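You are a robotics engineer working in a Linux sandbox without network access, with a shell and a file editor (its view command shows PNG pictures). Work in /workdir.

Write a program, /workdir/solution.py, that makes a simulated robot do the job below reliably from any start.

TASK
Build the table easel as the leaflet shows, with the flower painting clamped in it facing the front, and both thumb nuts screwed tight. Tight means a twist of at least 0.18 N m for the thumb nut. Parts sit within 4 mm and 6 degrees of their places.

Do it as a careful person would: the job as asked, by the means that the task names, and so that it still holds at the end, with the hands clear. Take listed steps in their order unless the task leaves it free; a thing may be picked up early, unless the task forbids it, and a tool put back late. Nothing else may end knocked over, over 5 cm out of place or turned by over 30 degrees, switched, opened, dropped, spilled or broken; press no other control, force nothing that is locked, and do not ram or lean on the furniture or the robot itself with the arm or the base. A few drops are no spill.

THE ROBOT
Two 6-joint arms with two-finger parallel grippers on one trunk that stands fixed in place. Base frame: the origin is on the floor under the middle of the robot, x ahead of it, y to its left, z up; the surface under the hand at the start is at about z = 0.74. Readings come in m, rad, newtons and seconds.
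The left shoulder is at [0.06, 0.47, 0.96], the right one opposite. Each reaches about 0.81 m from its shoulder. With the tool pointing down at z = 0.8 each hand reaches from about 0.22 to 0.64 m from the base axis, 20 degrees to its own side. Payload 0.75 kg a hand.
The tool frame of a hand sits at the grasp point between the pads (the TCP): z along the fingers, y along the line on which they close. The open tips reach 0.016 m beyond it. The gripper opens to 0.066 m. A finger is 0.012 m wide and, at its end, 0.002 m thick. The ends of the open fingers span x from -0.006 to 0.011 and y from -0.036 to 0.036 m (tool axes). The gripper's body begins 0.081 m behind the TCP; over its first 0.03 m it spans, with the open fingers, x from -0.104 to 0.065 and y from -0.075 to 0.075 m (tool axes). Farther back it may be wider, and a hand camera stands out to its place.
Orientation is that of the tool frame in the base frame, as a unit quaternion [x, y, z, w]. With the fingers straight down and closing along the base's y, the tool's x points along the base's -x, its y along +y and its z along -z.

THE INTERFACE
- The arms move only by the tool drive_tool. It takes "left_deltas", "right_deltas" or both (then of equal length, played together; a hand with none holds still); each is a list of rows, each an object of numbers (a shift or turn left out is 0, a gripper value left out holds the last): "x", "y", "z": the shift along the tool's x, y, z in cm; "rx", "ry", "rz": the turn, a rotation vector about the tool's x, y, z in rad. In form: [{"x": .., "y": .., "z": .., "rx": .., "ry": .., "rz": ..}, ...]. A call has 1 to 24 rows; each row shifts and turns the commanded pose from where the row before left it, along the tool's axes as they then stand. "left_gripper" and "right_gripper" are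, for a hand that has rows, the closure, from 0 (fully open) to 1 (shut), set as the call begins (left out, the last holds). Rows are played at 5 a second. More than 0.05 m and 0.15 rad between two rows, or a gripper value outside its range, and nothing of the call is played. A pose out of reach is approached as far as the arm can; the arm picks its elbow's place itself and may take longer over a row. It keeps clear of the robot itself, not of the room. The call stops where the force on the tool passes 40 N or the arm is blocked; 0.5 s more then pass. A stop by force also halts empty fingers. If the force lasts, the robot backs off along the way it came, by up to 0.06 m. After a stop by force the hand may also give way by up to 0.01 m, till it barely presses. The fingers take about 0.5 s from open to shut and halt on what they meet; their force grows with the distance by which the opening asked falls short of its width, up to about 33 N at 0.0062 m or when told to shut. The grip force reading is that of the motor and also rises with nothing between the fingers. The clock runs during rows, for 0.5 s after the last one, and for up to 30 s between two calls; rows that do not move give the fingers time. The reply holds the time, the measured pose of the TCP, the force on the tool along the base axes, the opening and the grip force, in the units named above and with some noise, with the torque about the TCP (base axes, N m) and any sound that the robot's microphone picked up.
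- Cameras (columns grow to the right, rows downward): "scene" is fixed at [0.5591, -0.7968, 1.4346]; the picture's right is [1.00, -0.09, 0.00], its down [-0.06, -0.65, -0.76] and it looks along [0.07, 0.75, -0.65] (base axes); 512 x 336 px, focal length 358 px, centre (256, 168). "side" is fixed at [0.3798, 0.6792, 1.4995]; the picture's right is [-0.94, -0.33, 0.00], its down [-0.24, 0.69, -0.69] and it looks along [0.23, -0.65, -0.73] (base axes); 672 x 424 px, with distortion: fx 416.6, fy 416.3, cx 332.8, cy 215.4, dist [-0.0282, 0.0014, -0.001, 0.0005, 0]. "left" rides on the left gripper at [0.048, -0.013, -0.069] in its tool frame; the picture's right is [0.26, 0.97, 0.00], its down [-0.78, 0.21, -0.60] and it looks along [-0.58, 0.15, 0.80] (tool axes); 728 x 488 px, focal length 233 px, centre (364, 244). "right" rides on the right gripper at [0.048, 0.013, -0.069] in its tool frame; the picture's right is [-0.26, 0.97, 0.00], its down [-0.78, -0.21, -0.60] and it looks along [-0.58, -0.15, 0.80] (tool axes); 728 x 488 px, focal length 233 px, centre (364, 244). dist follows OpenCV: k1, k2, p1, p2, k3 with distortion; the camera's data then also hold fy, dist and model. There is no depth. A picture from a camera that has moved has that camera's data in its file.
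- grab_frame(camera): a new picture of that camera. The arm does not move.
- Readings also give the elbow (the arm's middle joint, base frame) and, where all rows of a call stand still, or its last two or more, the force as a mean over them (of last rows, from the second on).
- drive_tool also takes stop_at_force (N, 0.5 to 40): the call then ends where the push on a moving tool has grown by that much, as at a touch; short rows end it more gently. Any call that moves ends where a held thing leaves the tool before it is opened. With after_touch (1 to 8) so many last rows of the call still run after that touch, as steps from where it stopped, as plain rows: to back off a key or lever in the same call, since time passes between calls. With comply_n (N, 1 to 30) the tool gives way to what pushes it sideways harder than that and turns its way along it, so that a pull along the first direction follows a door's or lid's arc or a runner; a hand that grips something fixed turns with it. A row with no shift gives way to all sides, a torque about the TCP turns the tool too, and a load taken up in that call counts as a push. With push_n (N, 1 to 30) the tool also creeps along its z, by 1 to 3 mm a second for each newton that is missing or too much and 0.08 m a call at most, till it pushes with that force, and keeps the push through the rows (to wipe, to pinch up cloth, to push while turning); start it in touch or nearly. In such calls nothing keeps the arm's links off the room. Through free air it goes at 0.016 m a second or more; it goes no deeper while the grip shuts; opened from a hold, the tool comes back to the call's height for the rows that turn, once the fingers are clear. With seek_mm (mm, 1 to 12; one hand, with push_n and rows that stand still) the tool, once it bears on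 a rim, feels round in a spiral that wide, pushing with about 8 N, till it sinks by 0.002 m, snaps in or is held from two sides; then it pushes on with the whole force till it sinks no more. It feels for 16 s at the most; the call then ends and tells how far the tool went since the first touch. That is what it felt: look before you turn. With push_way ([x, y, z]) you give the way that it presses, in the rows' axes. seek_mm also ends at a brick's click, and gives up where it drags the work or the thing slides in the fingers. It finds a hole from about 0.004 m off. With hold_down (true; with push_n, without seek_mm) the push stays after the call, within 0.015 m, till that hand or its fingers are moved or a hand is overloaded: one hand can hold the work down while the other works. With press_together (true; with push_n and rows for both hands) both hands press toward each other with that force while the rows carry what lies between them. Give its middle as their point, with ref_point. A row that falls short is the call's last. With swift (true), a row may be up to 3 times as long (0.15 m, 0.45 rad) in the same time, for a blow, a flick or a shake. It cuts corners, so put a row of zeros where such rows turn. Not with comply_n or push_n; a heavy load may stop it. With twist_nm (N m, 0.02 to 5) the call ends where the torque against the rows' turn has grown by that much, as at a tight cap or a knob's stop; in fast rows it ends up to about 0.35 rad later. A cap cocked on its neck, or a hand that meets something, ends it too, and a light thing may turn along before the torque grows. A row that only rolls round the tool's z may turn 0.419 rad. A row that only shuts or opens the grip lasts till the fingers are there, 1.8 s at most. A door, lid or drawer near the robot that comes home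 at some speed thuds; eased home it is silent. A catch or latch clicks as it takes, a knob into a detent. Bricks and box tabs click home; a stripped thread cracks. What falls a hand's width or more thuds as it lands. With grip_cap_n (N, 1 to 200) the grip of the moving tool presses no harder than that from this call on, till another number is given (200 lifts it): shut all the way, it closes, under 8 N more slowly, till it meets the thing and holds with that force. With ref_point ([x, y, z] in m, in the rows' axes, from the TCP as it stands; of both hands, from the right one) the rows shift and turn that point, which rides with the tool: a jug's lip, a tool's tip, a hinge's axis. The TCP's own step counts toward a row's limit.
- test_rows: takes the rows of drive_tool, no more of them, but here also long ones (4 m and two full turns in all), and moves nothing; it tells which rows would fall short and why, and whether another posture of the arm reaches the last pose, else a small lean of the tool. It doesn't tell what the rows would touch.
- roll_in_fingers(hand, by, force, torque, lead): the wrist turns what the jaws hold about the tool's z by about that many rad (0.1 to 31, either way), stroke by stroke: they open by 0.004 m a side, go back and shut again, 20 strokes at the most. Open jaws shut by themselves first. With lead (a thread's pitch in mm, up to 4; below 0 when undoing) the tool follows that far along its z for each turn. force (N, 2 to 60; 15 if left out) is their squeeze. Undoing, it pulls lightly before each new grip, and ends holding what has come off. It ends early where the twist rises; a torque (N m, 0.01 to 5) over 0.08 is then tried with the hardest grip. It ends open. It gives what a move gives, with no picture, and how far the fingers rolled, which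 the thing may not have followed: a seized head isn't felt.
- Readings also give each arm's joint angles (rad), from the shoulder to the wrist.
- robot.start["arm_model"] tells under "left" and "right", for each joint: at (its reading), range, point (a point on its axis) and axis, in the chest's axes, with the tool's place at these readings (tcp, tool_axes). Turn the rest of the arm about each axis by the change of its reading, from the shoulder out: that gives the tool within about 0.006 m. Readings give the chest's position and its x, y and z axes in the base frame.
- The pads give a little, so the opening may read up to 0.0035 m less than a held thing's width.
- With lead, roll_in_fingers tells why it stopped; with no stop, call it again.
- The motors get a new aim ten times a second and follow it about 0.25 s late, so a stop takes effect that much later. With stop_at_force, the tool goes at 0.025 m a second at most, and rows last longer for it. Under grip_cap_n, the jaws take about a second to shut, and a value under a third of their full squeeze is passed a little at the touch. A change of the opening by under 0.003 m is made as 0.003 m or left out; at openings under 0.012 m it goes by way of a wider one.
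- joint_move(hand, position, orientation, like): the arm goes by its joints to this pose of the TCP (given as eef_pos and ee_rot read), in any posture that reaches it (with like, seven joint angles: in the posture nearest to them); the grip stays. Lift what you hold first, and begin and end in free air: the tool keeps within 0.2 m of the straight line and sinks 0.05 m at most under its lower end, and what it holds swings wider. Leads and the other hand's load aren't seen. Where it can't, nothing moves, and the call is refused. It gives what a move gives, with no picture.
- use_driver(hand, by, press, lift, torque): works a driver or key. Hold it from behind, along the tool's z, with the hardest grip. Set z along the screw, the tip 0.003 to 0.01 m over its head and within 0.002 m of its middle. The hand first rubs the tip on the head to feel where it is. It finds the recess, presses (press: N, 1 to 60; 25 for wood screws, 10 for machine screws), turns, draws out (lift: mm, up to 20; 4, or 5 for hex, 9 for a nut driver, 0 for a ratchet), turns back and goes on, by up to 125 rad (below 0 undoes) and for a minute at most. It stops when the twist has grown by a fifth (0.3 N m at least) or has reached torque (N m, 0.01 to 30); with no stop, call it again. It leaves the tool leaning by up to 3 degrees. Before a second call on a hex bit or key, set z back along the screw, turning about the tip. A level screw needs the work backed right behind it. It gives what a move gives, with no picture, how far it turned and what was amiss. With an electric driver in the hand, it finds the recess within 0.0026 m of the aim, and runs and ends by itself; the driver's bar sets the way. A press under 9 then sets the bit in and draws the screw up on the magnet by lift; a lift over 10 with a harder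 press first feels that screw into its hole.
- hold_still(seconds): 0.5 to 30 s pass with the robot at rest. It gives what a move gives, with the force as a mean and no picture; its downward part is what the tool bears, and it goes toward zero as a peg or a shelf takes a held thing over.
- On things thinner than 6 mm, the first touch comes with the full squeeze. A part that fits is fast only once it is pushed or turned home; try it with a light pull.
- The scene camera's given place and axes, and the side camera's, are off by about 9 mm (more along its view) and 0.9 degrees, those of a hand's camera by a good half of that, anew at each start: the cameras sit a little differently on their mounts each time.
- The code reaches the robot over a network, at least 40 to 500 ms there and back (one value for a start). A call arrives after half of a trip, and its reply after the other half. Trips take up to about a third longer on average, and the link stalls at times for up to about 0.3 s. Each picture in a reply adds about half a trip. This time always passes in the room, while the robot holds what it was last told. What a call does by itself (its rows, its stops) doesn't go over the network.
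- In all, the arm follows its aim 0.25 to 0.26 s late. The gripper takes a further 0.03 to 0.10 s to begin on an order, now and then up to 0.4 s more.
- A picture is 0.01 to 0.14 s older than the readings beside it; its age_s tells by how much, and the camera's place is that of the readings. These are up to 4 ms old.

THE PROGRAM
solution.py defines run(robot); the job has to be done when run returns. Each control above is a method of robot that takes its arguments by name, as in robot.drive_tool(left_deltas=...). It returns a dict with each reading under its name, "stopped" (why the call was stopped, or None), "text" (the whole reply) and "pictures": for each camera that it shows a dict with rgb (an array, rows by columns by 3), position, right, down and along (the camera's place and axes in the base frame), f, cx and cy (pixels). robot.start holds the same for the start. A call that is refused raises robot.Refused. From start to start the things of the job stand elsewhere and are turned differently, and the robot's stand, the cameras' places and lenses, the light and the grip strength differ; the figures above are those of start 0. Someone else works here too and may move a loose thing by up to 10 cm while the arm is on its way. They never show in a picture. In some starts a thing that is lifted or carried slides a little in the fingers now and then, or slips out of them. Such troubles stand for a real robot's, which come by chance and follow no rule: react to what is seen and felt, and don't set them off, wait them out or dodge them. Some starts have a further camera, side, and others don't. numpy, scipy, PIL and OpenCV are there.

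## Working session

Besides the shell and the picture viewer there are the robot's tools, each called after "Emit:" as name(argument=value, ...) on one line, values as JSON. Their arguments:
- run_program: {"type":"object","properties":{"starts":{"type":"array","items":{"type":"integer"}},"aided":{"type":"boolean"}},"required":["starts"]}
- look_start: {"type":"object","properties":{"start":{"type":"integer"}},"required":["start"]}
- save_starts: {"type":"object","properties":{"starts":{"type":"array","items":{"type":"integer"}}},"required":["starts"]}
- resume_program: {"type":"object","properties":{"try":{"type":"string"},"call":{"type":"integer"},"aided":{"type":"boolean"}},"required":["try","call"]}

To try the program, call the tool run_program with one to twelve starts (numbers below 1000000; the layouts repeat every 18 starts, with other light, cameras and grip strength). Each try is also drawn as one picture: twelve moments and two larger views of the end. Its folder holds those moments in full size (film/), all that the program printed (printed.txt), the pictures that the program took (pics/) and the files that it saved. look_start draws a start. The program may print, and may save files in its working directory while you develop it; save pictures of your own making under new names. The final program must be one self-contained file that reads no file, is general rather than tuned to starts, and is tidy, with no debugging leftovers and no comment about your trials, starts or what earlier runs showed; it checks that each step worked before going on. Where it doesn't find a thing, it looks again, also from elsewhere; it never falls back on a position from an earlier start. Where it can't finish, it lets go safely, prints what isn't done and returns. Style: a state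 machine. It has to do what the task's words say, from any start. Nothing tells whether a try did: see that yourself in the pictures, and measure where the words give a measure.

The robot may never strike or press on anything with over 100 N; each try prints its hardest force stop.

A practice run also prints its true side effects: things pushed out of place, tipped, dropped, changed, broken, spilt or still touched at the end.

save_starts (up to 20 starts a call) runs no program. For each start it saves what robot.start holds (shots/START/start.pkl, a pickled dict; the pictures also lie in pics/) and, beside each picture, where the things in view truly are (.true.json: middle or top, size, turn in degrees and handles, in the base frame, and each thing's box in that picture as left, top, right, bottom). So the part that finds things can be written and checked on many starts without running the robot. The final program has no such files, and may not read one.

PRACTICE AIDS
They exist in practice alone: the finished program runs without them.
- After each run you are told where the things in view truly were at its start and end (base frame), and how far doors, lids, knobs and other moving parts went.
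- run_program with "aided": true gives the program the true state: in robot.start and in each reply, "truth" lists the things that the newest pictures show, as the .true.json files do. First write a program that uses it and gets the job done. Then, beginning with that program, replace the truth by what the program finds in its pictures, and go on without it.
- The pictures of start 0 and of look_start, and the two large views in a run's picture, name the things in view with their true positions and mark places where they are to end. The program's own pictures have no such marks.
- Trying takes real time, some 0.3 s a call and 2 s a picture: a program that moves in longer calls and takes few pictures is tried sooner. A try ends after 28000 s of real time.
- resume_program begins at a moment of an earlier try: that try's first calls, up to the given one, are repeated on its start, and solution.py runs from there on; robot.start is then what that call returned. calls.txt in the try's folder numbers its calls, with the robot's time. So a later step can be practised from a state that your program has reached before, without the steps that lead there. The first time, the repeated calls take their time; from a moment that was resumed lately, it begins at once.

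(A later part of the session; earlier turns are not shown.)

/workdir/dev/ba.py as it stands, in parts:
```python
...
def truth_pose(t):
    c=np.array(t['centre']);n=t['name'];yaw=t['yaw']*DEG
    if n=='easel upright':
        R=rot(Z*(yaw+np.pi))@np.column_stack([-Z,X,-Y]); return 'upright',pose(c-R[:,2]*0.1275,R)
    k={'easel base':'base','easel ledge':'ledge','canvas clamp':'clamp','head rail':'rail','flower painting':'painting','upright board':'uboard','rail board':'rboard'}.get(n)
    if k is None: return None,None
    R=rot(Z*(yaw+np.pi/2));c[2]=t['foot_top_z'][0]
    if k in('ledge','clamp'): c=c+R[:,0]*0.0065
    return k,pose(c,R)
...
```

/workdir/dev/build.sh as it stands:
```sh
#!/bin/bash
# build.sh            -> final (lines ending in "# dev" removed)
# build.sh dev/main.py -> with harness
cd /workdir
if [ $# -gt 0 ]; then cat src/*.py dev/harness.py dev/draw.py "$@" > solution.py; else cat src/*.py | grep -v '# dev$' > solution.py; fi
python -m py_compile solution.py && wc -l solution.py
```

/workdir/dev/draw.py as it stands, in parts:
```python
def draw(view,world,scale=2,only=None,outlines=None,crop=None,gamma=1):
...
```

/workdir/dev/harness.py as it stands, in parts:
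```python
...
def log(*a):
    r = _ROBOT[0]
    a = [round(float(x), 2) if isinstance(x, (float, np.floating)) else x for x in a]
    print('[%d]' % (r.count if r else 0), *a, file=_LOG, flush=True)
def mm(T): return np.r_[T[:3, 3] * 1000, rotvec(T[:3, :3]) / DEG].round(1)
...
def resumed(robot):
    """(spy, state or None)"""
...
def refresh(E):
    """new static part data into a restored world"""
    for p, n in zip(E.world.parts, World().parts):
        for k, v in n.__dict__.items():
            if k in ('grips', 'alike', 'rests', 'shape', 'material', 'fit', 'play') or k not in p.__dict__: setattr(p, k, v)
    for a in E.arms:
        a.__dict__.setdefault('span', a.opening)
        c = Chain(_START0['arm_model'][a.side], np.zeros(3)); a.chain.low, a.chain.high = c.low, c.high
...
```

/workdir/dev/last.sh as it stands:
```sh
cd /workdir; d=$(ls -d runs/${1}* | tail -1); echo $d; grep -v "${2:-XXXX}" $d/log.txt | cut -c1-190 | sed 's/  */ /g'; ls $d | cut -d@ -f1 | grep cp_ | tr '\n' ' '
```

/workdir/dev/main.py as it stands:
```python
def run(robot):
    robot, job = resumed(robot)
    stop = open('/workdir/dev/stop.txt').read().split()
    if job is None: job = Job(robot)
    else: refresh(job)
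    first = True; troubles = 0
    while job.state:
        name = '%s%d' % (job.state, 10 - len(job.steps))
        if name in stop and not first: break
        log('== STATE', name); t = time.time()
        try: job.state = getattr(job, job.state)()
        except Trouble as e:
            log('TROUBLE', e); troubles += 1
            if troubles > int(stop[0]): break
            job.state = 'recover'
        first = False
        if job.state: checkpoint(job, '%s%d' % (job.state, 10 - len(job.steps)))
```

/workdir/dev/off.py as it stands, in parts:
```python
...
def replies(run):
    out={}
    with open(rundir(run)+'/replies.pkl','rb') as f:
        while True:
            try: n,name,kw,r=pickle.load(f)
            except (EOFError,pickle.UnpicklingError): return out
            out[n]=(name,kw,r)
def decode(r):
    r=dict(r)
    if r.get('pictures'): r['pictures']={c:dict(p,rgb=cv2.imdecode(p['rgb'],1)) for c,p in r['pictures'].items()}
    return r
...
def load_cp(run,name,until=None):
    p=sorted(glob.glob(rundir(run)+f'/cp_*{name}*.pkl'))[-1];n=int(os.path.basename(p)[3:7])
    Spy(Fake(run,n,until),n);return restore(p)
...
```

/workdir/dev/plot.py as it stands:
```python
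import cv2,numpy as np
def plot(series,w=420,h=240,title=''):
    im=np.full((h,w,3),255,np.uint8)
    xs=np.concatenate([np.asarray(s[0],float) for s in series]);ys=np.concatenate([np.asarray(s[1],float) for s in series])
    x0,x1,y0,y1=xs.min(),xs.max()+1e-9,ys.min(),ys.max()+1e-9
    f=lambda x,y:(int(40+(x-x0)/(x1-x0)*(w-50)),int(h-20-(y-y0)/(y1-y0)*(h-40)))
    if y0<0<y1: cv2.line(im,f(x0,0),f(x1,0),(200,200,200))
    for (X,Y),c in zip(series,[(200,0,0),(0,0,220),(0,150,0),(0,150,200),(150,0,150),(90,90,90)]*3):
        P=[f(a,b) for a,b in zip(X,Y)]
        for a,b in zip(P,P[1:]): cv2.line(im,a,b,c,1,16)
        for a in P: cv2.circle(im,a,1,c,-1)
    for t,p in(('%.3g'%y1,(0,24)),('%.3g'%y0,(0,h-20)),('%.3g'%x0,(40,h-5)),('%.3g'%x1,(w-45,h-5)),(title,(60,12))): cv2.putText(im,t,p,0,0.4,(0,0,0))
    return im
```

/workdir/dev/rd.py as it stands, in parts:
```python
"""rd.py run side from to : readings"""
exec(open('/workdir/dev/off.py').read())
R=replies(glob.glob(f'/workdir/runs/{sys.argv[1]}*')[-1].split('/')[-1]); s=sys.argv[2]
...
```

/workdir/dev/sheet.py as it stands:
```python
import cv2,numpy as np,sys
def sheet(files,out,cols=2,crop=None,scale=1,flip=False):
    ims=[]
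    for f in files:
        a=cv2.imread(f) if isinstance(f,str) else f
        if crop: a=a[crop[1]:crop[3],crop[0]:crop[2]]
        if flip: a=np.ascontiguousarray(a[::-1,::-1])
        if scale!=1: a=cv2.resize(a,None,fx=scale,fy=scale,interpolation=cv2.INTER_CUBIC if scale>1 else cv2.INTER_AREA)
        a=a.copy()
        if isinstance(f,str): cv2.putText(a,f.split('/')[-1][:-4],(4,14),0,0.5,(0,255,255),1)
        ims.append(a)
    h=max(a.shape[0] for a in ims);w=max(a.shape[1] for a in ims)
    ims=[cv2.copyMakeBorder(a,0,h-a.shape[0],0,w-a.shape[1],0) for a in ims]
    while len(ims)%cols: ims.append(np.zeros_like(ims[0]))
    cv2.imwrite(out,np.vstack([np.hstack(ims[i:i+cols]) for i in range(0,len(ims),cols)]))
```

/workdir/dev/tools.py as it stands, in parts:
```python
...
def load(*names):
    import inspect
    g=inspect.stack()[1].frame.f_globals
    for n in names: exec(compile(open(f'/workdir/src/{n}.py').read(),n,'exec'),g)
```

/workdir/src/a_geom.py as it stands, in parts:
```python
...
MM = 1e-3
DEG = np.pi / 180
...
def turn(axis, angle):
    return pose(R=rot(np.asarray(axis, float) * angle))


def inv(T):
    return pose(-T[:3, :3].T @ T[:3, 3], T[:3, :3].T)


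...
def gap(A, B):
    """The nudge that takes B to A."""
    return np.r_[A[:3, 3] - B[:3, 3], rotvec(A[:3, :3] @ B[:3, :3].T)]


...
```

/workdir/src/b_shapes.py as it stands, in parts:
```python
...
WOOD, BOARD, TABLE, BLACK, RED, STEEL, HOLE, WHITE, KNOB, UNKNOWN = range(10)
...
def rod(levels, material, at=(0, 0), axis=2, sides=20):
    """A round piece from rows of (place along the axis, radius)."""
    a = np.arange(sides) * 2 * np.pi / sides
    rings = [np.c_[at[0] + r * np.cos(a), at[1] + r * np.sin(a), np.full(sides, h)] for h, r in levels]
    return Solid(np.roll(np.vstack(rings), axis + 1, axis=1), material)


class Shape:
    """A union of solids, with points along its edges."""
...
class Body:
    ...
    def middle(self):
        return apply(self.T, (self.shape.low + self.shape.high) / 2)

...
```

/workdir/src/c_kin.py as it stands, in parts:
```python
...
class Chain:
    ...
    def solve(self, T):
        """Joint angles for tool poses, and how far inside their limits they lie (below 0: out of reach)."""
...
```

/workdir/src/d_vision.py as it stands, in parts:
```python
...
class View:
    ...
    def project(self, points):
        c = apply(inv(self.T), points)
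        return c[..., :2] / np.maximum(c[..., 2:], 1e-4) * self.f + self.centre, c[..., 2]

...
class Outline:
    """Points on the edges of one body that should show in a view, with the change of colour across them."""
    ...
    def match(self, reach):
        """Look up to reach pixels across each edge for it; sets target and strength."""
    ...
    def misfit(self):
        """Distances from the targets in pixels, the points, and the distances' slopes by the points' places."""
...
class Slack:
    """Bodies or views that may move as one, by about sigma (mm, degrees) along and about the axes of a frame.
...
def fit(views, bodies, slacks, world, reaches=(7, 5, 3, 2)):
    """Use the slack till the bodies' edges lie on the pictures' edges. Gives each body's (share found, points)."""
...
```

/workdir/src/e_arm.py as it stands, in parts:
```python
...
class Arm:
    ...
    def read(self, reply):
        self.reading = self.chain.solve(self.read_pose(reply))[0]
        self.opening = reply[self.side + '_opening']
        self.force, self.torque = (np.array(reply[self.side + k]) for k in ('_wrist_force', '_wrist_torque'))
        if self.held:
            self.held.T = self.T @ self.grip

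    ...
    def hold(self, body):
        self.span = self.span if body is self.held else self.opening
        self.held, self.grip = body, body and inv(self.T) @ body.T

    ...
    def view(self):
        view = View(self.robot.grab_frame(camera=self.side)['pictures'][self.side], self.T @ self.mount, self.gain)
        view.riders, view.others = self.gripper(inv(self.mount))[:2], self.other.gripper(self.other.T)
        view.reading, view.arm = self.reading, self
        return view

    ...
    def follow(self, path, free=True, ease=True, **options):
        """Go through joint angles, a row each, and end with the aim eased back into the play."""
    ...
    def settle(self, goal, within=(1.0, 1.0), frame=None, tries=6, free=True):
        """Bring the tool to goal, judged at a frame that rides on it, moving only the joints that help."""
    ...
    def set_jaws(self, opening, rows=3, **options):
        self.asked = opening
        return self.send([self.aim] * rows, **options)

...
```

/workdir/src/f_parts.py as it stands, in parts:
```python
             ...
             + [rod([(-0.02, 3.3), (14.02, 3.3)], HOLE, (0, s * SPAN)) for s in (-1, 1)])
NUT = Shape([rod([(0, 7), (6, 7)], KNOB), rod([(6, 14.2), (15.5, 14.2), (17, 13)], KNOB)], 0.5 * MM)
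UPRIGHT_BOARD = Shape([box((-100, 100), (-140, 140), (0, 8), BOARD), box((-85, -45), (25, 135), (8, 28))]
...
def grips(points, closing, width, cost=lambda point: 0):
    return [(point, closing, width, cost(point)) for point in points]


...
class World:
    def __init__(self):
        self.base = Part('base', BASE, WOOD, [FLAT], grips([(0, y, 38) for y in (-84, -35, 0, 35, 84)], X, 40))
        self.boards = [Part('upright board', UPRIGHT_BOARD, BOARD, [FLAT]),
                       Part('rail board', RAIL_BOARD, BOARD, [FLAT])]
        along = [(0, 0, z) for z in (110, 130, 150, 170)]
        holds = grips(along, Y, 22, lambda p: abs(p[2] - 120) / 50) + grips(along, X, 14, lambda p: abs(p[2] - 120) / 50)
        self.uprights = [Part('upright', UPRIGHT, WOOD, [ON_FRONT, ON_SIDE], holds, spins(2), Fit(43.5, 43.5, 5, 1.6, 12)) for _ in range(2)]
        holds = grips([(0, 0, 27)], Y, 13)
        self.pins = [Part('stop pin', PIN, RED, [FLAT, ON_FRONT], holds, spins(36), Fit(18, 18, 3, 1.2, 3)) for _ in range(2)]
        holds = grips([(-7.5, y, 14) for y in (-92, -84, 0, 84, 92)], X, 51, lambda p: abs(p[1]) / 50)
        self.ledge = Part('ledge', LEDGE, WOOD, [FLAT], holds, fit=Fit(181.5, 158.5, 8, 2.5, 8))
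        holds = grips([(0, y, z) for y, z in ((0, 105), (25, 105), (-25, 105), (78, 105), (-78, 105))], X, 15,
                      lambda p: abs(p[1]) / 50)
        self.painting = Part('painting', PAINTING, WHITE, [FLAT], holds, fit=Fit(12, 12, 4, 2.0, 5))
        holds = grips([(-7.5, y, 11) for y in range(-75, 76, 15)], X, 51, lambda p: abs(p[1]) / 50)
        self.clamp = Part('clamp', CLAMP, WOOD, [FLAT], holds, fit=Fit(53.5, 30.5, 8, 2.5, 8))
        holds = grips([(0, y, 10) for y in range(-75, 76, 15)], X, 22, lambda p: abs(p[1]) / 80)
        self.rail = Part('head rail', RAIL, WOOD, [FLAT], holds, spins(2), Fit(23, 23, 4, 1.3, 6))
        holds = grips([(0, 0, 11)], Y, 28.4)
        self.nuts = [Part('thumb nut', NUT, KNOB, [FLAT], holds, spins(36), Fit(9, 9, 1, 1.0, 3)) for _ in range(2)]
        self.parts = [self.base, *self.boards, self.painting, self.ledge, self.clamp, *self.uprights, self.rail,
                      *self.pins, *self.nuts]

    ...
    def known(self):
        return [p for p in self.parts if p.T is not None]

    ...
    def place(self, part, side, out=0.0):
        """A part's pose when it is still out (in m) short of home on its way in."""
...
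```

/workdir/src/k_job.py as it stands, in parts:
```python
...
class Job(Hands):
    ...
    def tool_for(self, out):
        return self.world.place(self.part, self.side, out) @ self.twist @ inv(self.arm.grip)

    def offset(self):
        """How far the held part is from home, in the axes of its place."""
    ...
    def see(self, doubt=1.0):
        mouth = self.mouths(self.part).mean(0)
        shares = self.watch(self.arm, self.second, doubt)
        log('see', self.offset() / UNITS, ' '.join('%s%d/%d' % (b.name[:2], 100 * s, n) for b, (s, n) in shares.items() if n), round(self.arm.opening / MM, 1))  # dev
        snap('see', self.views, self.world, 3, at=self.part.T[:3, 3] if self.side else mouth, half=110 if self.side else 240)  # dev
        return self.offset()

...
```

```bash
cd /workdir; ls runs | tail -5; ls runs/030_start2 | head -60; cat dev/off.py dev/draw.py dev/show.py; cat runs/030_start2/log.txt | cut -c1-200; python - <<'E'
import json
d=json.load(open('shots/2/pics/000_scene.true.json'))
print(json.dumps(d)[:3000])
E
```

```text
027_start2
027_start4
028_start2
029_start2
030_start2
0585_reach.jpg
0587_reach.jpg
0597_see.jpg
0601_see.jpg
0606_see.jpg
0612_see.jpg
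0618_see.jpg
calls.txt
cp_0607_nut@11942_5507_764_10455_5863_-138_10244.pkl
cp_0619_on@12065_5510_759_10459_5869_-121_10150.pkl
film
film.png
log.txt
pics
printed.txt
replies.pkl
solution.py
"""Offline: load src + harness; replies(run) ; replay(run, checkpoint)"""
import sys,pickle,glob,json,time,os
sys.path.insert(0,'/workdir/dev')
from sheet import sheet
from plot import plot
OFFLINE=True
for _f in sorted(glob.glob('/workdir/src/*.py'))+['/workdir/dev/harness.py','/workdir/dev/draw.py']:
    exec(compile(open(_f).read(),_f,'exec'),globals())
def rundir(run): return sorted(glob.glob(f'/workdir/runs/*{run}'))[-1]
def replies(run):
    out={}
    with open(rundir(run)+'/replies.pkl','rb') as f:
        while True:
            try: n,name,kw,r=pickle.load(f)
            except (EOFError,pickle.UnpicklingError): return out
            out[n]=(name,kw,r)
def decode(r):
    r=dict(r)
    if r.get('pictures'): r['pictures']={c:dict(p,rgb=cv2.imdecode(p['rgb'],1)) for c,p in r['pictures'].items()}
    return r
class Done(BaseException): pass
class Fake:
    class Refused(Exception): pass
    def __init__(s,run,n=None,until=None):
        s.R=replies(run);s.n=min(s.R) if n is None else n;s.start=decode(s.R[min(s.R)][2]);s.until=until or max(s.R)
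    def __getattr__(s,name):
        def call(**kw):
            s.n+=1
            if s.n>s.until: raise Done(f'end {s.n}')
            if s.R[s.n][0]!=name: raise Done(f'diverged at {s.n}: {name} vs {s.R[s.n][0]}')
            return decode(s.R[s.n][2])
        return call
def load_cp(run,name,until=None):
    p=sorted(glob.glob(rundir(run)+f'/cp_*{name}*.pkl'))[-1];n=int(os.path.basename(p)[3:7])
    Spy(Fake(run,n,until),n);return restore(p)
def truth_of(start):
    T={}
    for f in glob.glob(f'/workdir/shots/{start%18}/pics/*.true.json'):
        for t in json.load(open(f))['things']: T[(t['name'],tuple(t['centre']))]=t
    return list(T.values())
def draw(view,world,scale=2,only=None,outlines=None,crop=None,gamma=1):
    rgb=view.rgb if gamma==1 else (255*(view.rgb/255.)**gamma).astype(np.uint8)
    im=cv2.resize(rgb[:,:,::-1],None,fx=scale,fy=scale,interpolation=cv2.INTER_CUBIC)
    def pt(p): return tuple(np.round(((p+0.5)*scale-0.5)*16).astype(int))
    bodies=world+view.grippers()
    for b in (bodies if only is None else only):
        sh,T=b.shape,b.T
        if not len(sh.points): continue
        w=apply(T,sh.points);px,d=view.project(w);eye=view.T[:3,3]
        facing=np.einsum('nij,nj->ni',sh.normals,apply(inv(T),eye)-sh.points)>0
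        k=np.flatnonzero((d>0.02)&view.inside(px,0)&np.where(sh.smooth,facing.sum(1)==1,facing.any(1)))
        k=k[cast(bodies,eye,view.rays(px[k]))[0]>np.linalg.norm(w[k]-eye,axis=1)-0.7e-3]
        a=np.round((px[k]+0.5)*scale-0.5).astype(int); [cv2.circle(im,(int(x),int(y)),1 if scale>1 else 0,(0,255,0),-1) for x,y in a]
    for o in outlines or []:
        for p,f in zip(o.target,o.strength>0): cv2.circle(im,pt(p),16,(255,0,255) if f else (0,0,255),-1,8,4)
    if crop is not None: im=im[max(0,int(crop[1]*scale)):int(crop[3]*scale),max(0,int(crop[0]*scale)):int(crop[2]*scale)]
    return im
"""show.py run cols width n1 n2 .. : contact sheet of the snaps with those call numbers -> v/a.png"""
import sys,glob,cv2; sys.path.insert(0,'/workdir/dev')
from sheet import sheet
d=sorted(glob.glob(f'/workdir/runs/{sys.argv[1]}*'))[-1]
fs=[f for n in sys.argv[4:] for f in sorted(glob.glob(f'{d}/{int(n):04d}_*.jpg'))]
sheet(fs,'/workdir/v/a.png',int(sys.argv[2]))
a=cv2.imread('/workdir/v/a.png'); k=int(sys.argv[3])/a.shape[1]
if k<1: cv2.imwrite('/workdir/v/a.png',cv2.resize(a,None,fx=k,fy=k,interpolation=cv2.INTER_AREA))
[576] resumed /workdir/runs/029_start2/cp_0576_choose8@11289_3859_3900_10408_3816_-3928_10403.pkl 4
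[581] True 0.8 [ 474.  -309.8  747.1   -1.5   -0.6   -1.4]
[581] True 0.68 [ 461.8 -248.8  746.8    1.7   -0.    -0.8]
[581] 1.15 10
[585] reach thumb nut 0.53 [ 0.5 -6.2  1.7] [ 0.9 -7.9  1.2  6.9  0.5 -0.3]
[587] reach thumb nut 0.5 [ 0.1  0.6 -1. ] [-0.7  0.6 -0.7 -0.1  0.5  0.2]
[589] at grasp [-0.3 -0.   0.1  0.1 -0.1 -0.1]
[590] shut 27.1 32.2
[591] 11
[597] hold [0.51, 0.45] 79 [-2.2 -0.3  2.8 -0.2  3.8  0.2]
[597] see [ 1.2  1.7 24.5 -2.8  3.   0.5] pa92/36 le57/4 cl69/217 up23/73 up32/53 he56/400 th49/74 27.1
[601] hold [0.54, 0.28] 86 [-0.8  0.   2.1  0.4 -1.6 -0.3]
[601] see [ 1.1  1.1 15.6  1.3 -1.7 -0. ] pa72/41 le33/3 cl74/246 up25/78 up27/56 he52/400 th51/81 27.1
[606] hold [0.54, 0.41] 82 [-0.1  0.   0.3 -0.  -0.2  0.1]
[606] see [-0.4 -0.3 14.9  0.6 -0.2  0.4] pa93/41 cl75/238 up31/69 up24/50 he54/400 th54/82 27.1
[608]   in 12.9 [ 0.4  0.1 13.8 -0.1 -0.3 -0.1] [-3.4 -2.7  0.8]
[609]   in 11.8 [ 0.1  0.9 10.9  0.  -0.   0.2] [ 0.3 -0.5  1.2]
[610]   in 8.9 [ 0.4 -0.1  6.7 -0.1  0.2 -0.1] [7.3 4.7 0.1]
[612] see [-0.1 -0.1  6.9  0.   0.3 -0.1] pa93/55 cl71/244 up28/50 up20/40 he50/400 th48/77 27.1
[613]   in 3.9 [ 0.1  0.5  6.1  0.  -0.3 -0. ] [6.8 3.1 1.9]
[614]   in 3.1 [ 1.5 -0.2  5.8  0.4 -0.4 -0.4] [3.6 1.2 5. ]
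[615]   in 2.8 [ 1.3 -0.3  5.7  0.4 -0.4 -0.4] [ 0.  -0.1  4.8]
[616]   in 2.7 [ 0.5  0.3  5.9  0.1 -0.5  0. ] [-0.1  0.4  0.3]
[618] see [-0.7 -0.1  5.7 -1.4  0.8 -0.5] pa93/72 le57/4 cl76/234 up28/68 up17/37 he47/400 th42/75 27.1
{"time_s": 0.0, "things": [{"name": "easel upright", "centre": [0.551, -0.224, 0.763], "size": [0.022, 0.014, 0.255], "yaw": 176.0, "tilt": 90, "foot_top_z": [0.756, 0.77], "box": [284, 202, 338, 281]}, {"name": "stop pin", "centre": [0.433, -0.296, 0.757], "size": [0.013, 0.013, 0.034], "yaw": -103.0, "tilt": 0, "foot_top_z": [0.74, 0.774], "box": [288, 281, 293, 289]}, {"name": "easel upright", "centre": [0.615, -0.228, 0.763], "size": [0.022, 0.014, 0.255], "yaw": 176.0, "tilt": 90, "foot_top_z": [0.756, 0.77], "box": [303, 193, 358, 269]}, {"name": "stop pin", "centre": [0.44, -0.35, 0.765], "size": [0.013, 0.013, 0.034], "yaw": 61.0, "tilt": 0, "foot_top_z": [0.748, 0.782], "box": [302, 296, 308, 304]}, {"name": "easel ledge", "centre": [0.487, 0.348, 0.761], "size": [0.21, 0.051, 0.026], "yaw": -94.0, "tilt": 0, "foot_top_z": [0.748, 0.774], "box": [173, 87, 213, 141]}, {"name": "flower painting", "centre": [0.682, 0.336, 0.808], "size": [0.17, 0.015, 0.12], "yaw": -94.0, "tilt": 0, "foot_top_z": [0.748, 0.868], "box": [230, 52, 259, 111]}, {"name": "canvas clamp", "centre": [0.568, 0.343, 0.757], "size": [0.166, 0.051, 0.018], "yaw": -94.0, "tilt": 0, "foot_top_z": [0.748, 0.766], "box": [196, 84, 233, 127]}, {"name": "head rail", "centre": [0.634, 0.339, 0.755], "size": [0.166, 0.022, 0.014], "yaw": -94.0, "tilt": 0, "foot_top_z": [0.748, 0.762], "box": [218, 79, 247, 117]}, {"name": "thumb nut", "centre": [0.463, -0.251, 0.756], "size": [0.029, 0.029, 0.017], "yaw": -36.0, "tilt": 0, "foot_top_z": [0.748, 0.765], "box": [284, 260, 296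, 272]}, {"name": "thumb nut", "centre": [0.475, -0.312, 0.756], "size": [0.029, 0.029, 0.017], "yaw": 86.0, "tilt": 0, "foot_top_z": [0.748, 0.765], "box": [301, 276, 313, 288]}, {"name": "rail board", "centre": [0.578, 0.342, 0.754], "size": [0.23, 0.244, 0.028], "yaw": -94.0, "tilt": 0, "foot_top_z": [0.74, 0.768], "box": [178, 72, 266, 145]}, {"name": "upright board", "centre": [0.543, -0.223, 0.754], "size": [0.28, 0.2, 0.028], "yaw": -94.0, "tilt": 0, "foot_top_z": [0.74, 0.768], "box": [252, 190, 367, 306]}, {"name": "easel base", "centre": [0.594, 0.045, 0.765], "size": [0.2, 0.14, 0.051], "yaw": -90.0, "tilt": 0, "foot_top_z": [0.74, 0.791], "box": [234, 132, 308, 202]}]}
```

```bash
cd /workdir; cat > dev/n1.py <<'E'
exec(open('/workdir/dev/off.py').read())
R=replies('030_start2')
ims=[]
for n,(name,kw,r) in R.items():
    if name=='grab_frame':
        r=decode(r)
        for c,p in r['pictures'].items():
            print(n,c)
            cv2.imwrite(f'v/n{n}.png',p['rgb'][:,:,::-1])
E
python dev/n1.py; python dev/show.py 030 1 1500 587 606
```

```text
578 right
581 right
585 right
587 right
595 left
596 right
597 left
600 right
601 left
605 right
606 left
611 right
612 left
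617 right
618 left
```

View /workdir/v/a.png

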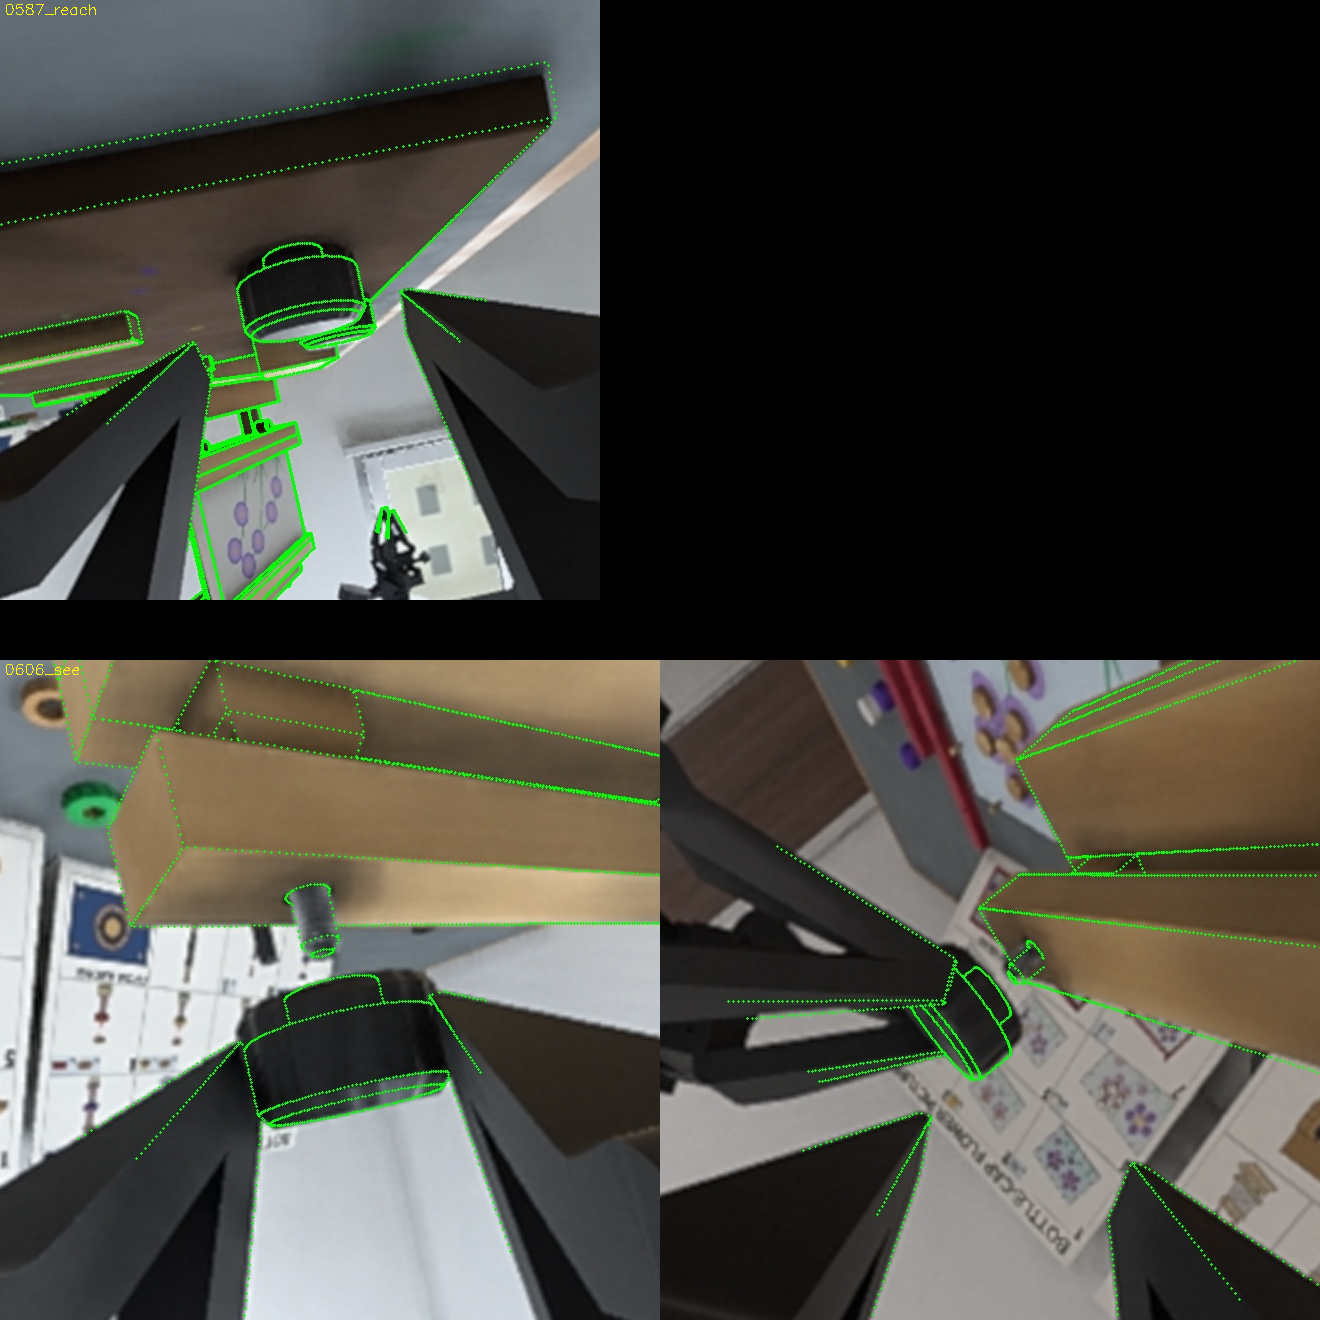

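```bash
cd /workdir; python - <<'E'
import cv2,numpy as np
def crop(n,x,y,h,s=6):
    a=cv2.imread(f'v/n{n}.png')[y-h:y+h,x-h:x+h]
    a=(255*(a/255.)**0.5).astype(np.uint8)
    return cv2.resize(a,(480,480),interpolation=cv2.INTER_CUBIC)
exec(open('/workdir/dev/off.py').read())
job=load_cp('030_start2','on')
v=job.views
print([x.project(job.part.middle())[0] for x in v])
job2=load_cp('030_start2','nut'); v2=job2.views
print([x.project(job2.part.middle())[0] for x in v2])
def cv(view,p,h):
    c=view.project(p)[0].astype(int); a=view.rgb[max(c[1]-h,0):c[1]+h,max(c[0]-h,0):c[0]+h,::-1]
    return cv2.resize((255*(a/255.)**0.5).astype(np.uint8),(480,480),interpolation=cv2.INTER_CUBIC)
row1=[cv(v2[0],job2.part.middle(),50),cv(v2[1],job2.part.middle(),35),cv(v[1],job.part.middle(),35)]
a=cv2.imread('v/n587.png');b=cv2.imread('v/n581.png')
cv2.imwrite('v/a.png',np.vstack([np.hstack(row1),np.hstack([cv2.resize((255*(x/255.)**0.6).astype(np.uint8),(720,483)) for x in (a,b)])]))
E
```

```text
[array([362.6, 205.9]), array([358.6, 159.4])]
[array([362.9, 206.4]), array([347.3, 167.3])]
```

View /workdir/v/a.png

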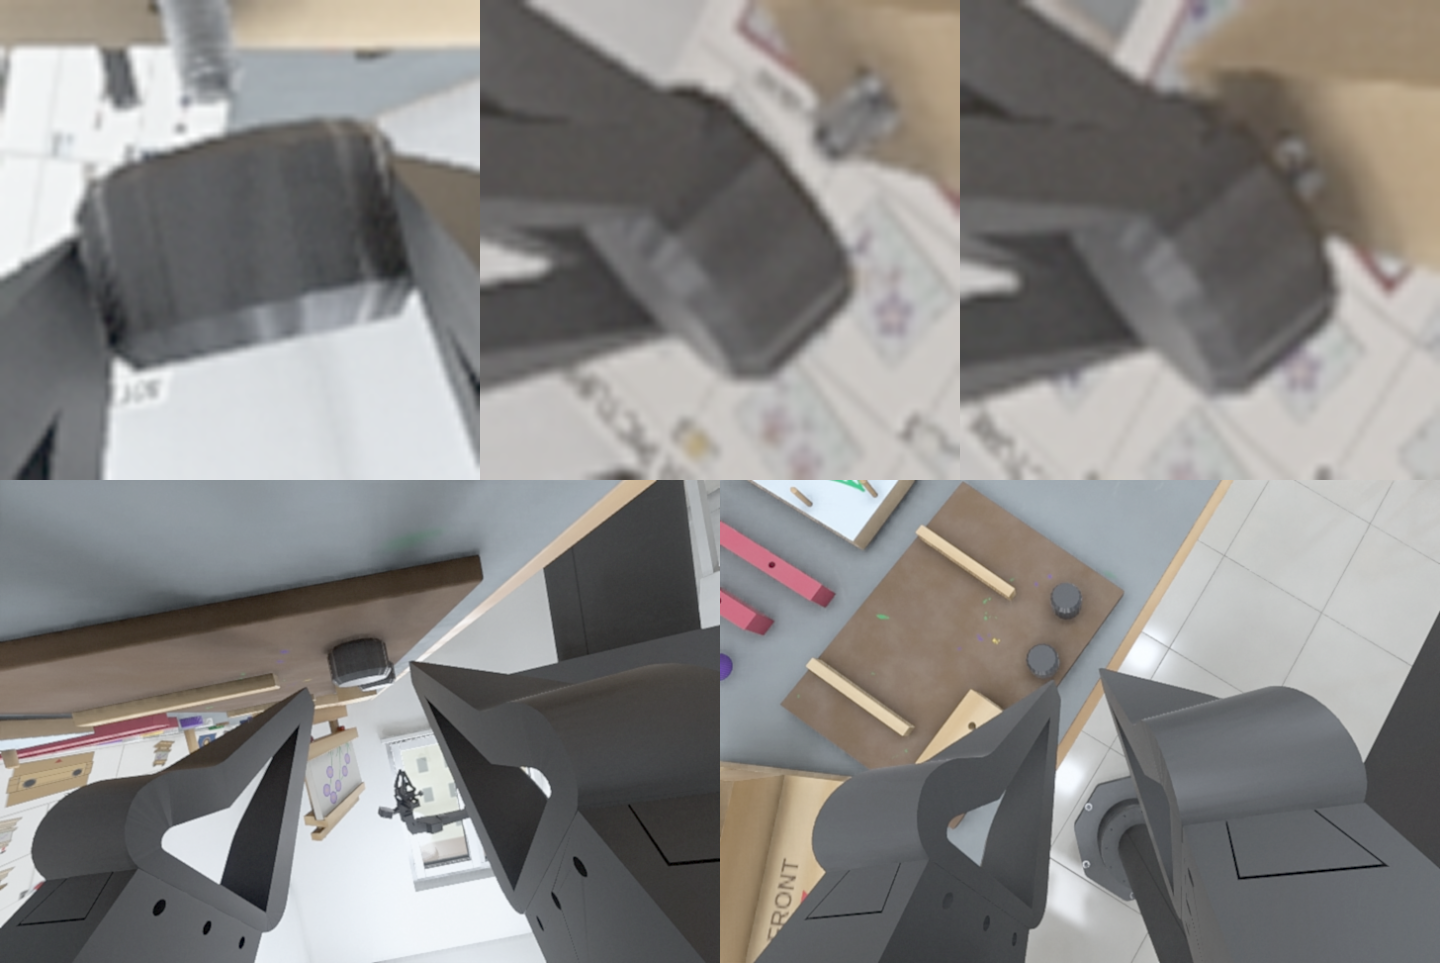

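```bash
cd /workdir; cat > dev/n2.py <<'E'
exec(open('/workdir/dev/off.py').read())
import itertools
best=[]
job=load_cp('030_start2','nut'); part=job.part; T0=part.T.copy(); V0=[v.T for v in job.views]
for r0,z1,R,z2,r3 in itertools.product((12.5,13.3),(1.0,2.0),(14.0,14.3,14.6),(13.5,14.5),(11.5,12.5)):
    part.shape=Shape([rod([(0,r0),(z1,R),(z2,R),(17,r3)],KNOB,sides=32)],0.5*MM); part.T=T0
    for v,T in zip(job.views,V0): v.T=T
    s=fit(job.views,[part],[Slack([part],(2,2))],job.world.known(),(7,5,3,2,2))[part]
    os_=[Outline(v,part,job.world.known()) for v in job.views]
    for o in os_: o.match(2)
    r=np.concatenate([o.misfit()[0][o.strength>0] for o in os_])
    best.append((round(float(np.mean(np.minimum(r**2,1))**.5),3),round(s[0],2),s[1],r0,z1,R,z2,r3,mm(inv(T0)@part.T)))
for b in sorted(best,key=lambda b:b[0])[:8]: print(b)
_,_,_,r0,z1,R,z2,r3,_=sorted(best,key=lambda b:b[0])[0]
part.shape=Shape([rod([(0,r0),(z1,R),(z2,R),(17,r3)],KNOB,sides=32)],0.5*MM); part.T=T0
fit(job.views,[part],[Slack([part],(2,2))],job.world.known(),(7,5,3,2,2))
ims=[]
for v in job.views:
    c=v.project(part.middle())[0]; o=Outline(v,part,job.world.known()); o.match(2)
    ims.append(draw(v,job.world.known(),6,only=[part],outlines=[o],crop=(c[0]-55,c[1]-50,c[0]+55,c[1]+50),gamma=0.6)[:590,:650])
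cv2.imwrite('v/a.png',np.hstack(ims))
E
python dev/n2.py
```

```text
(0.273, np.float64(0.93), 89, 12.5, 2.0, 14.6, 14.5, 11.5, array([-1.5,  0.4,  0.9,  0.7,  4. , -0.1]))
(0.297, np.float64(0.94), 102, 12.5, 1.0, 14.0, 14.5, 11.5, array([-1.1,  0.3,  0.9,  0.8,  3.8,  0. ]))
(0.306, np.float64(0.92), 90, 12.5, 2.0, 14.6, 13.5, 11.5, array([-1.5,  0.4,  0.9,  0.7,  4. , -0. ]))
(0.316, np.float64(0.94), 103, 12.5, 1.0, 14.0, 13.5, 12.5, array([-1. ,  0.3,  0.8,  0.9,  3.7, -0. ]))
(0.321, np.float64(0.91), 100, 12.5, 1.0, 14.0, 14.5, 12.5, array([-1. ,  0.3,  0.8,  0.8,  3.8, -0. ]))
(0.323, np.float64(0.93), 104, 12.5, 1.0, 14.3, 13.5, 12.5, array([-1.3,  0.3,  0.9,  0.8,  3.8, -0. ]))
(0.335, np.float64(0.87), 100, 12.5, 2.0, 14.0, 13.5, 11.5, array([-0.9,  0.7,  0.8,  0.9,  3.7, -0. ]))
(0.342, np.float64(0.9), 99, 12.5, 1.0, 14.0, 13.5, 11.5, array([-1. ,  0.4,  0.8,  0.9,  3.7,  0. ]))
```

View /workdir/v/a.png

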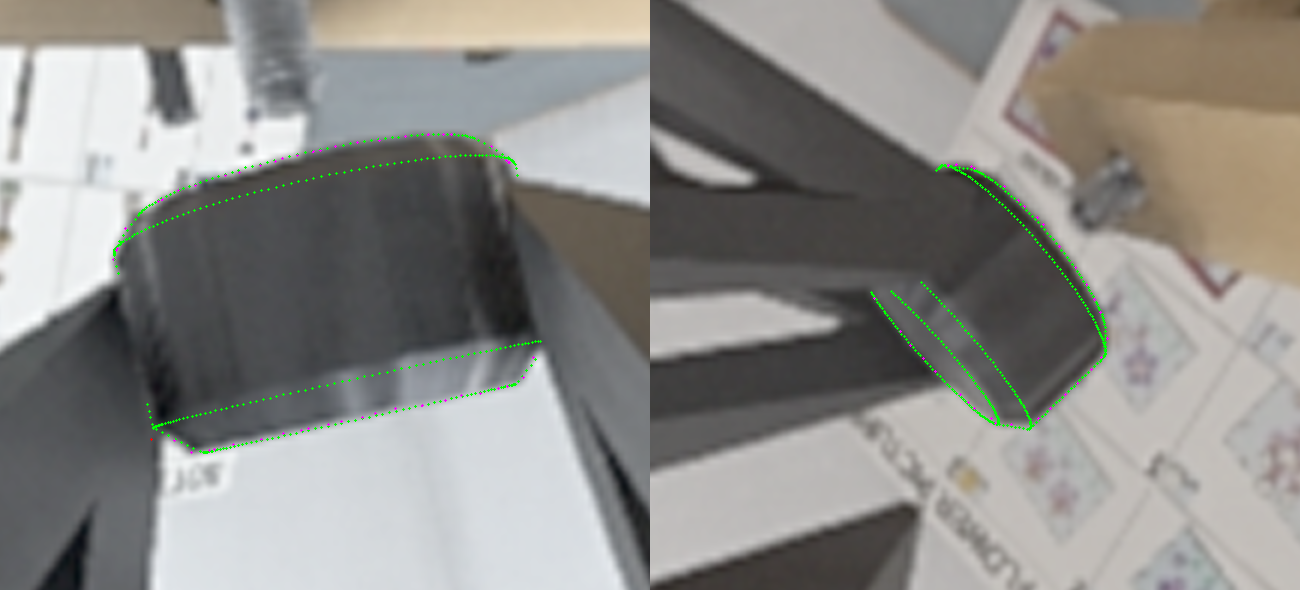

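```bash
cd /workdir; python - <<'E'
import re
s=open('src/f_parts.py').read()
s=s.replace("NUT = Shape([rod([(0, 7), (6, 7)], KNOB), rod([(6, 14.2), (15.5, 14.2), (17, 13)], KNOB)], 0.5 * MM)","NUT = Shape([rod([(0, 12.7), (1.5, 14.3), (14.3, 14.3), (17, 11.7)], KNOB, sides=32)], 0.5 * MM)")
s=s.replace("holds = grips([(0, 0, 11)], Y, 28.4)","holds = grips([(0, 0, 9)], Y, 28.4)")
open('src/f_parts.py','w').write(s)
E
cat > dev/e6.py <<'E'
def nut_truth(robot, job):
    t = min((t for t in robot.truth if t['name'] == 'thumb nut'), key=lambda t: -t['centre'][2])
    b = [x for x in robot.truth if x['name'] == 'easel base']
    log('   TRUTH', {k: v for k, v in t.items() if k not in ('name', 'box', 'size')}, [(x['centre'], x['yaw']) for x in b])
def run(robot):
    robot, job = resumed(robot); refresh(job); W = job.world
    arm, part = job.arm, job.part
    job.see(2.0); nut_truth(robot, job)
    for n in range(5):
        out = job.offset()[2]
        frame = W.place(part, job.side, out - 1 * MM)
        T0 = job.tool_for(out - 1 * MM) if n == 0 else frame @ rel
        rel = inv(frame) @ T0
        for a, b in ((0, 25), (25, 50)):
            tools = np.array([frame @ turn(Z, -x * DEG) @ rel for x in np.linspace(a, b, 6)[1:]])
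            arm.follow(arm.chain.solve(tools)[0], False)
            log('stroke', n, b, (inv(tools[-1] @ inv(rel)) @ arm.T @ inv(rel))[:3, 3] / MM, gap(arm.T, tools[-1])[3:] / DEG, arm.force, arm.torque * 100, arm.opening / MM)
        job.see(); nut_truth(robot, job)
        arm.hold(None); arm.set_jaws(40 * MM)
        job.see(); nut_truth(robot, job)
        tools = np.array([frame @ turn(Z, -x * DEG) @ rel for x in np.linspace(50, 0, 6)[1:]])
        arm.follow(arm.chain.solve(tools)[0], True)
        frame = W.place(part, job.side, out)
        arm.settle(frame @ rel, (0.8, 1.5), frame)
        arm.set_jaws(0, 6); part.T = frame @ job.twist; arm.hold(part)
        job.see(); nut_truth(robot, job)
E
dev/build.sh dev/e6.py
```

```text
1797 solution.py
```

Emit:
resume_program(try="030_start2", call=619, aided=true)

```text
start 2: the program ran to its end; ended at 1317 s after 79 calls; force stops 0; side effects: easel knob2 is still touched; picture: runs/031_start2/film.png
truly, at the start (base frame, m): easel upright middle [0.551, -0.224, 0.763], turned 176.0 degrees; stop pin middle [0.433, -0.296, 0.757], turned -103.0 degrees; easel upright middle [0.615, -0.228, 0.763], turned 176.0 degrees; stop pin middle [0.44, -0.35, 0.765], turned 61.0 degrees; easel ledge middle [0.487, 0.348, 0.761], turned -94.0 degrees; flower painting middle [0.682, 0.336, 0.808], turned -94.0 degrees; canvas clamp middle [0.568, 0.343, 0.757], turned -94.0 degrees; head rail middle [0.634, 0.339, 0.755], turned -94.0 degrees; thumb nut middle [0.463, -0.251, 0.756], turned -36.0 degrees; thumb nut middle [0.475, -0.312, 0.756], turned 86.0 degrees; rail board middle [0.578, 0.342, 0.754], turned -94.0 degrees; upright board middle [0.543, -0.223, 0.754], turned -94.0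 degrees; easel base middle [0.594, 0.045, 0.765], turned -90.0 degrees
truly, at the end (base frame, m): easel upright middle [0.548, 0.103, 0.876], turned -65.0 degrees; easel upright middle [0.598, -0.006, 0.876], turned -65.0 degrees; easel ledge middle [0.566, 0.046, 0.834], turned -65.0 degrees; flower painting middle [0.557, 0.043, 0.895], turned -65.0 degrees; canvas clamp middle [0.566, 0.044, 0.958], turned -65.0 degrees; head rail middle [0.574, 0.047, 0.987], turned -64.0 degrees; thumb nut middle [0.463, -0.251, 0.756], turned -36.0 degrees; thumb nut middle [0.599, -0.007, 1.008], turned 168.0 degrees; easel base middle [0.568, 0.047, 0.765], turned -66.0 degrees; violet bottle cap middle [0.731, -0.084, 0.746], turned -21.0 degrees; white bottle cap middle [0.759, -0.019, 0.746], turned 77.0 degrees; upright board middle [0.543, -0.223, 0.754], turned -94.0 degrees; yellow bottle cap middle [0.794, -0.085, 0.746], turned -99.0 degrees; white bottle cap middle [0.823, -0.02, 0.746], turned -132.0 degrees; short frame bar middle [0.809, -0.142, 0.747], turned -1.0 degrees; violet print cap middle [0.759, 0.185, 0.746], turned -90.0 degrees
```

```bash
cd /workdir; dev/last.sh 031 'hold' | sed "s/'foot_top_z'//; s/'centre'//"; tail -5 runs/031_start2/printed.txt | cut -c1-300
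```

```text
runs/031_start2
[619] resumed /workdir/runs/030_start2/cp_0619_on@12065_5510_759_10459_5869_-121_10150.pkl 3
[621] see [-0.4 0.3 6.9 -0.1 -0.9 -0.4] pa91/71 le57/4 cl74/243 up29/68 up21/38 he47/392 th78/79 27.1
[621] TRUTH {: [0.596, -0.006, 1.008], 'yaw': 53.0, 'tilt': 0, : [1.0, 1.017]} [([0.568, 0.047, 0.765], -66.0)]
[622] stroke 0 25 [ 1.4 -0.7 0.9] [ 0.1 -0.1 0.1] [3.9 3.4 0.6] [-10. 6. 4.] 27.1
[623] stroke 0 50 [ 1.7 -1. 1.1] [ 0.1 -0.1 -0.1] [-4.5 -4.1 -2. ] [ 9. -14. 2.] 27.1
[625] see [ -0.9 0.4 7.1 0.1 -0.2 -50.1] pa82/36 le57/4 cl73/175 up44/67 up33/42 he43/400 th85/78 27.1
[625] TRUTH {: [0.597, -0.007, 1.008], 'yaw': 3.0, 'tilt': 0, : [1.0, 1.017]} [([0.568, 0.047, 0.765], -66.0)]
[628] see [ -1.5 0.7 7.4 0.3 -0.1 -49.8] pa84/35 le57/4 cl77/177 up32/64 up24/42 he46/400 40.3
[628] TRUTH {: [0.597, -0.007, 1.008], 'yaw': 3.0, 'tilt': 0, : [1.0, 1.017]} [([0.568, 0.047, 0.765], -66.0)]
[636] see [-0.7 -0.9 6.7 -1.4 1.7 -0.3] pa87/63 le62/5 cl79/236 up17/85 up13/43 he45/385 th68/76 27.8
[636] TRUTH {: [0.599, -0.007, 1.008], 'yaw': 4.0, 'tilt': 1, : [1.0, 1.017]} [([0.568, 0.047, 0.765], -66.0)]
[637] stroke 1 25 [ 0.6 -0.1 0.7] [-0. -0.3 0.1] [4.6 3.6 0.4] [-13. 4. 0.] 27.8
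[638] stroke 1 50 [ 0.6 -1.7 0.9] [-0.1 0.4 -0.2] [-5. -5.7 -1.7] [ 3. -9. 4.] 27.8
[640] see [ -0.8 -0. 6.8 -0. 1. -50.2] pa78/38 le60/7 cl72/178 up37/67 up23/43 he41/400 th93/76 27.8
[640] TRUTH {: [0.6, -0.007, 1.008], 'yaw': -46.0, 'tilt': 1, : [1.0, 1.017]} [([0.568, 0.047, 0.765], -66.0)]
[643] see [ 0.3 -0.7 7. -0. 1.1 -49.7] pa80/32 le50/5 cl72/194 up27/34 up22/47 he45/400 39.8
[643] TRUTH {: [0.598, -0.007, 1.008], 'yaw': -45.0, 'tilt': 0, : [1.0, 1.017]} [([0.568, 0.047, 0.765], -66.0)]
[650] see [-0.7 -0.2 6.4 -0.7 1.5 -1. ] pa90/62 le62/5 cl78/249 up25/67 up13/34 he47/383 th56/85 27.4
[650] TRUTH {: [0.598, -0.006, 1.008], 'yaw': -45.0, 'tilt': 0, : [1.0, 1.017]} [([0.568, 0.047, 0.765], -66.0)]
[651] stroke 2 25 [-0.9 0.8 0.9] [ 0.3 -0.3 0.1] [2.2 2.5 2. ] [ 4. -6. 0.] 27.4
[652] stroke 2 50 [-0.9 -0.1 1. ] [ 0.1 0. -0. ] [-5.2 -6.9 -1. ] [ 5. -5. 2.] 27.4
[654] see [ -0.3 0.5 6.1 -0.2 -0.3 -50.9] pa75/38 le62/5 cl70/180 up25/55 up25/41 he47/400 th85/77 27.4
[654] TRUTH {: [0.597, -0.005, 1.008], 'yaw': -94.0, 'tilt': 0, : [1.0, 1.017]} [([0.568, 0.047, 0.765], -66.0)]
[657] see [ -0.5 0.8 6.8 -0. -0.1 -50.8] pa81/34 le62/5 cl69/193 up47/62 up22/42 he46/400 40.3
[657] TRUTH {: [0.597, -0.005, 1.008], 'yaw': -94.0, 'tilt': 0, : [0.999, 1.017]} [([0.568, 0.047, 0.765], -66.0)]
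[664] see [-1.5 -0.9 6.3 0.1 -0.3 -0.6] pa91/75 le66/6 cl72/229 up25/68 up12/45 he40/382 th82/81 27.4
[664] TRUTH {: [0.599, -0.006, 1.008], 'yaw': -94.0, 'tilt': 0, : [0.999, 1.017]} [([0.568, 0.047, 0.765], -66.0)]
[665] stroke 3 25 [ 1.5 -1.3 0.4] [-0. -0.4 0.2] [2.8 0.5 0.2] [-8. -1. 6.] 27.4
[666] stroke 3 50 [ 1.4 -1. 0.5] [-0.4 -0. 0.1] [-3.6 -5.5 -0.8] [ -3. -10. 5.] 27.4
[668] see [ -0.4 0.2 6.4 -0.3 0.6 -49.4] pa76/39 le55/6 cl71/175 up21/62 up27/44 he41/400 th82/72 27.4
[668] TRUTH {: [0.6, -0.006, 1.008], 'yaw': -144.0, 'tilt': 1, : [0.999, 1.017]} [([0.568, 0.047, 0.765], -66.0)]
[671] see [ 1. -0.1 6.7 -0.3 0.8 -49.6] pa80/32 le62/5 cl71/188 up58/26 up19/48 he46/400 40.3
[671] TRUTH {: [0.597, -0.006, 1.008], 'yaw': -143.0, 'tilt': 0, : [0.999, 1.016]} [([0.568, 0.047, 0.765], -66.0)]
[681] see [-0.2 -0.1 6.2 0.1 0.4 -0.5] pa90/61 le72/8 cl75/260 up21/49 up15/43 he48/385 th77/81 27.8
[681] TRUTH {: [0.6, -0.006, 1.008], 'yaw': -143.0, 'tilt': 1, : [0.999, 1.017]} [([0.568, 0.047, 0.765], -66.0)]
[682] stroke 4 25 [ 0.3 -0.2 0.6] [0.1 0. 0. ] [ 0.1 -0.3 -0.4] [ 3. -10. 1.] 27.8
[683] stroke 4 50 [ 0.5 -0.5 0.5] [ 0.1 -0.1 -0.3] [-4.1 -5.2 -0.8] [ 1. -8. 9.] 27.8
[685] see [ -0.5 0.3 6. 0. 0.7 -50.8] pa81/40 le60/7 cl70/195 up22/42 up26/47 he42/400 th78/75 27.8
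[685] TRUTH {: [0.6, -0.006, 1.008], 'yaw': 167.0, 'tilt': 1, : [0.999, 1.017]} [([0.568, 0.047, 0.765], -66.0)]
[688] see [ 1.6 -0.1 6.2 0. 1. -50.8] pa77/32 le55/6 cl70/193 up50/29 up20/45 he46/400 39.8
[688] TRUTH {: [0.598, -0.007, 1.008], 'yaw': 167.0, 'tilt': 0, : [0.999, 1.016]} [([0.568, 0.047, 0.765], -66.0)]
[698] see [-0.6 -0.2 5.8 -0.8 1.9 -0.2] pa90/58 le70/7 cl76/261 up33/51 up15/35 he48/387 th50/82 27.1
[698] TRUTH {: [0.599, -0.007, 1.008], 'yaw': 168.0, 'tilt': 1, : [0.999, 1.017]} [([0.568, 0.047, 0.765], -66.0)]
```

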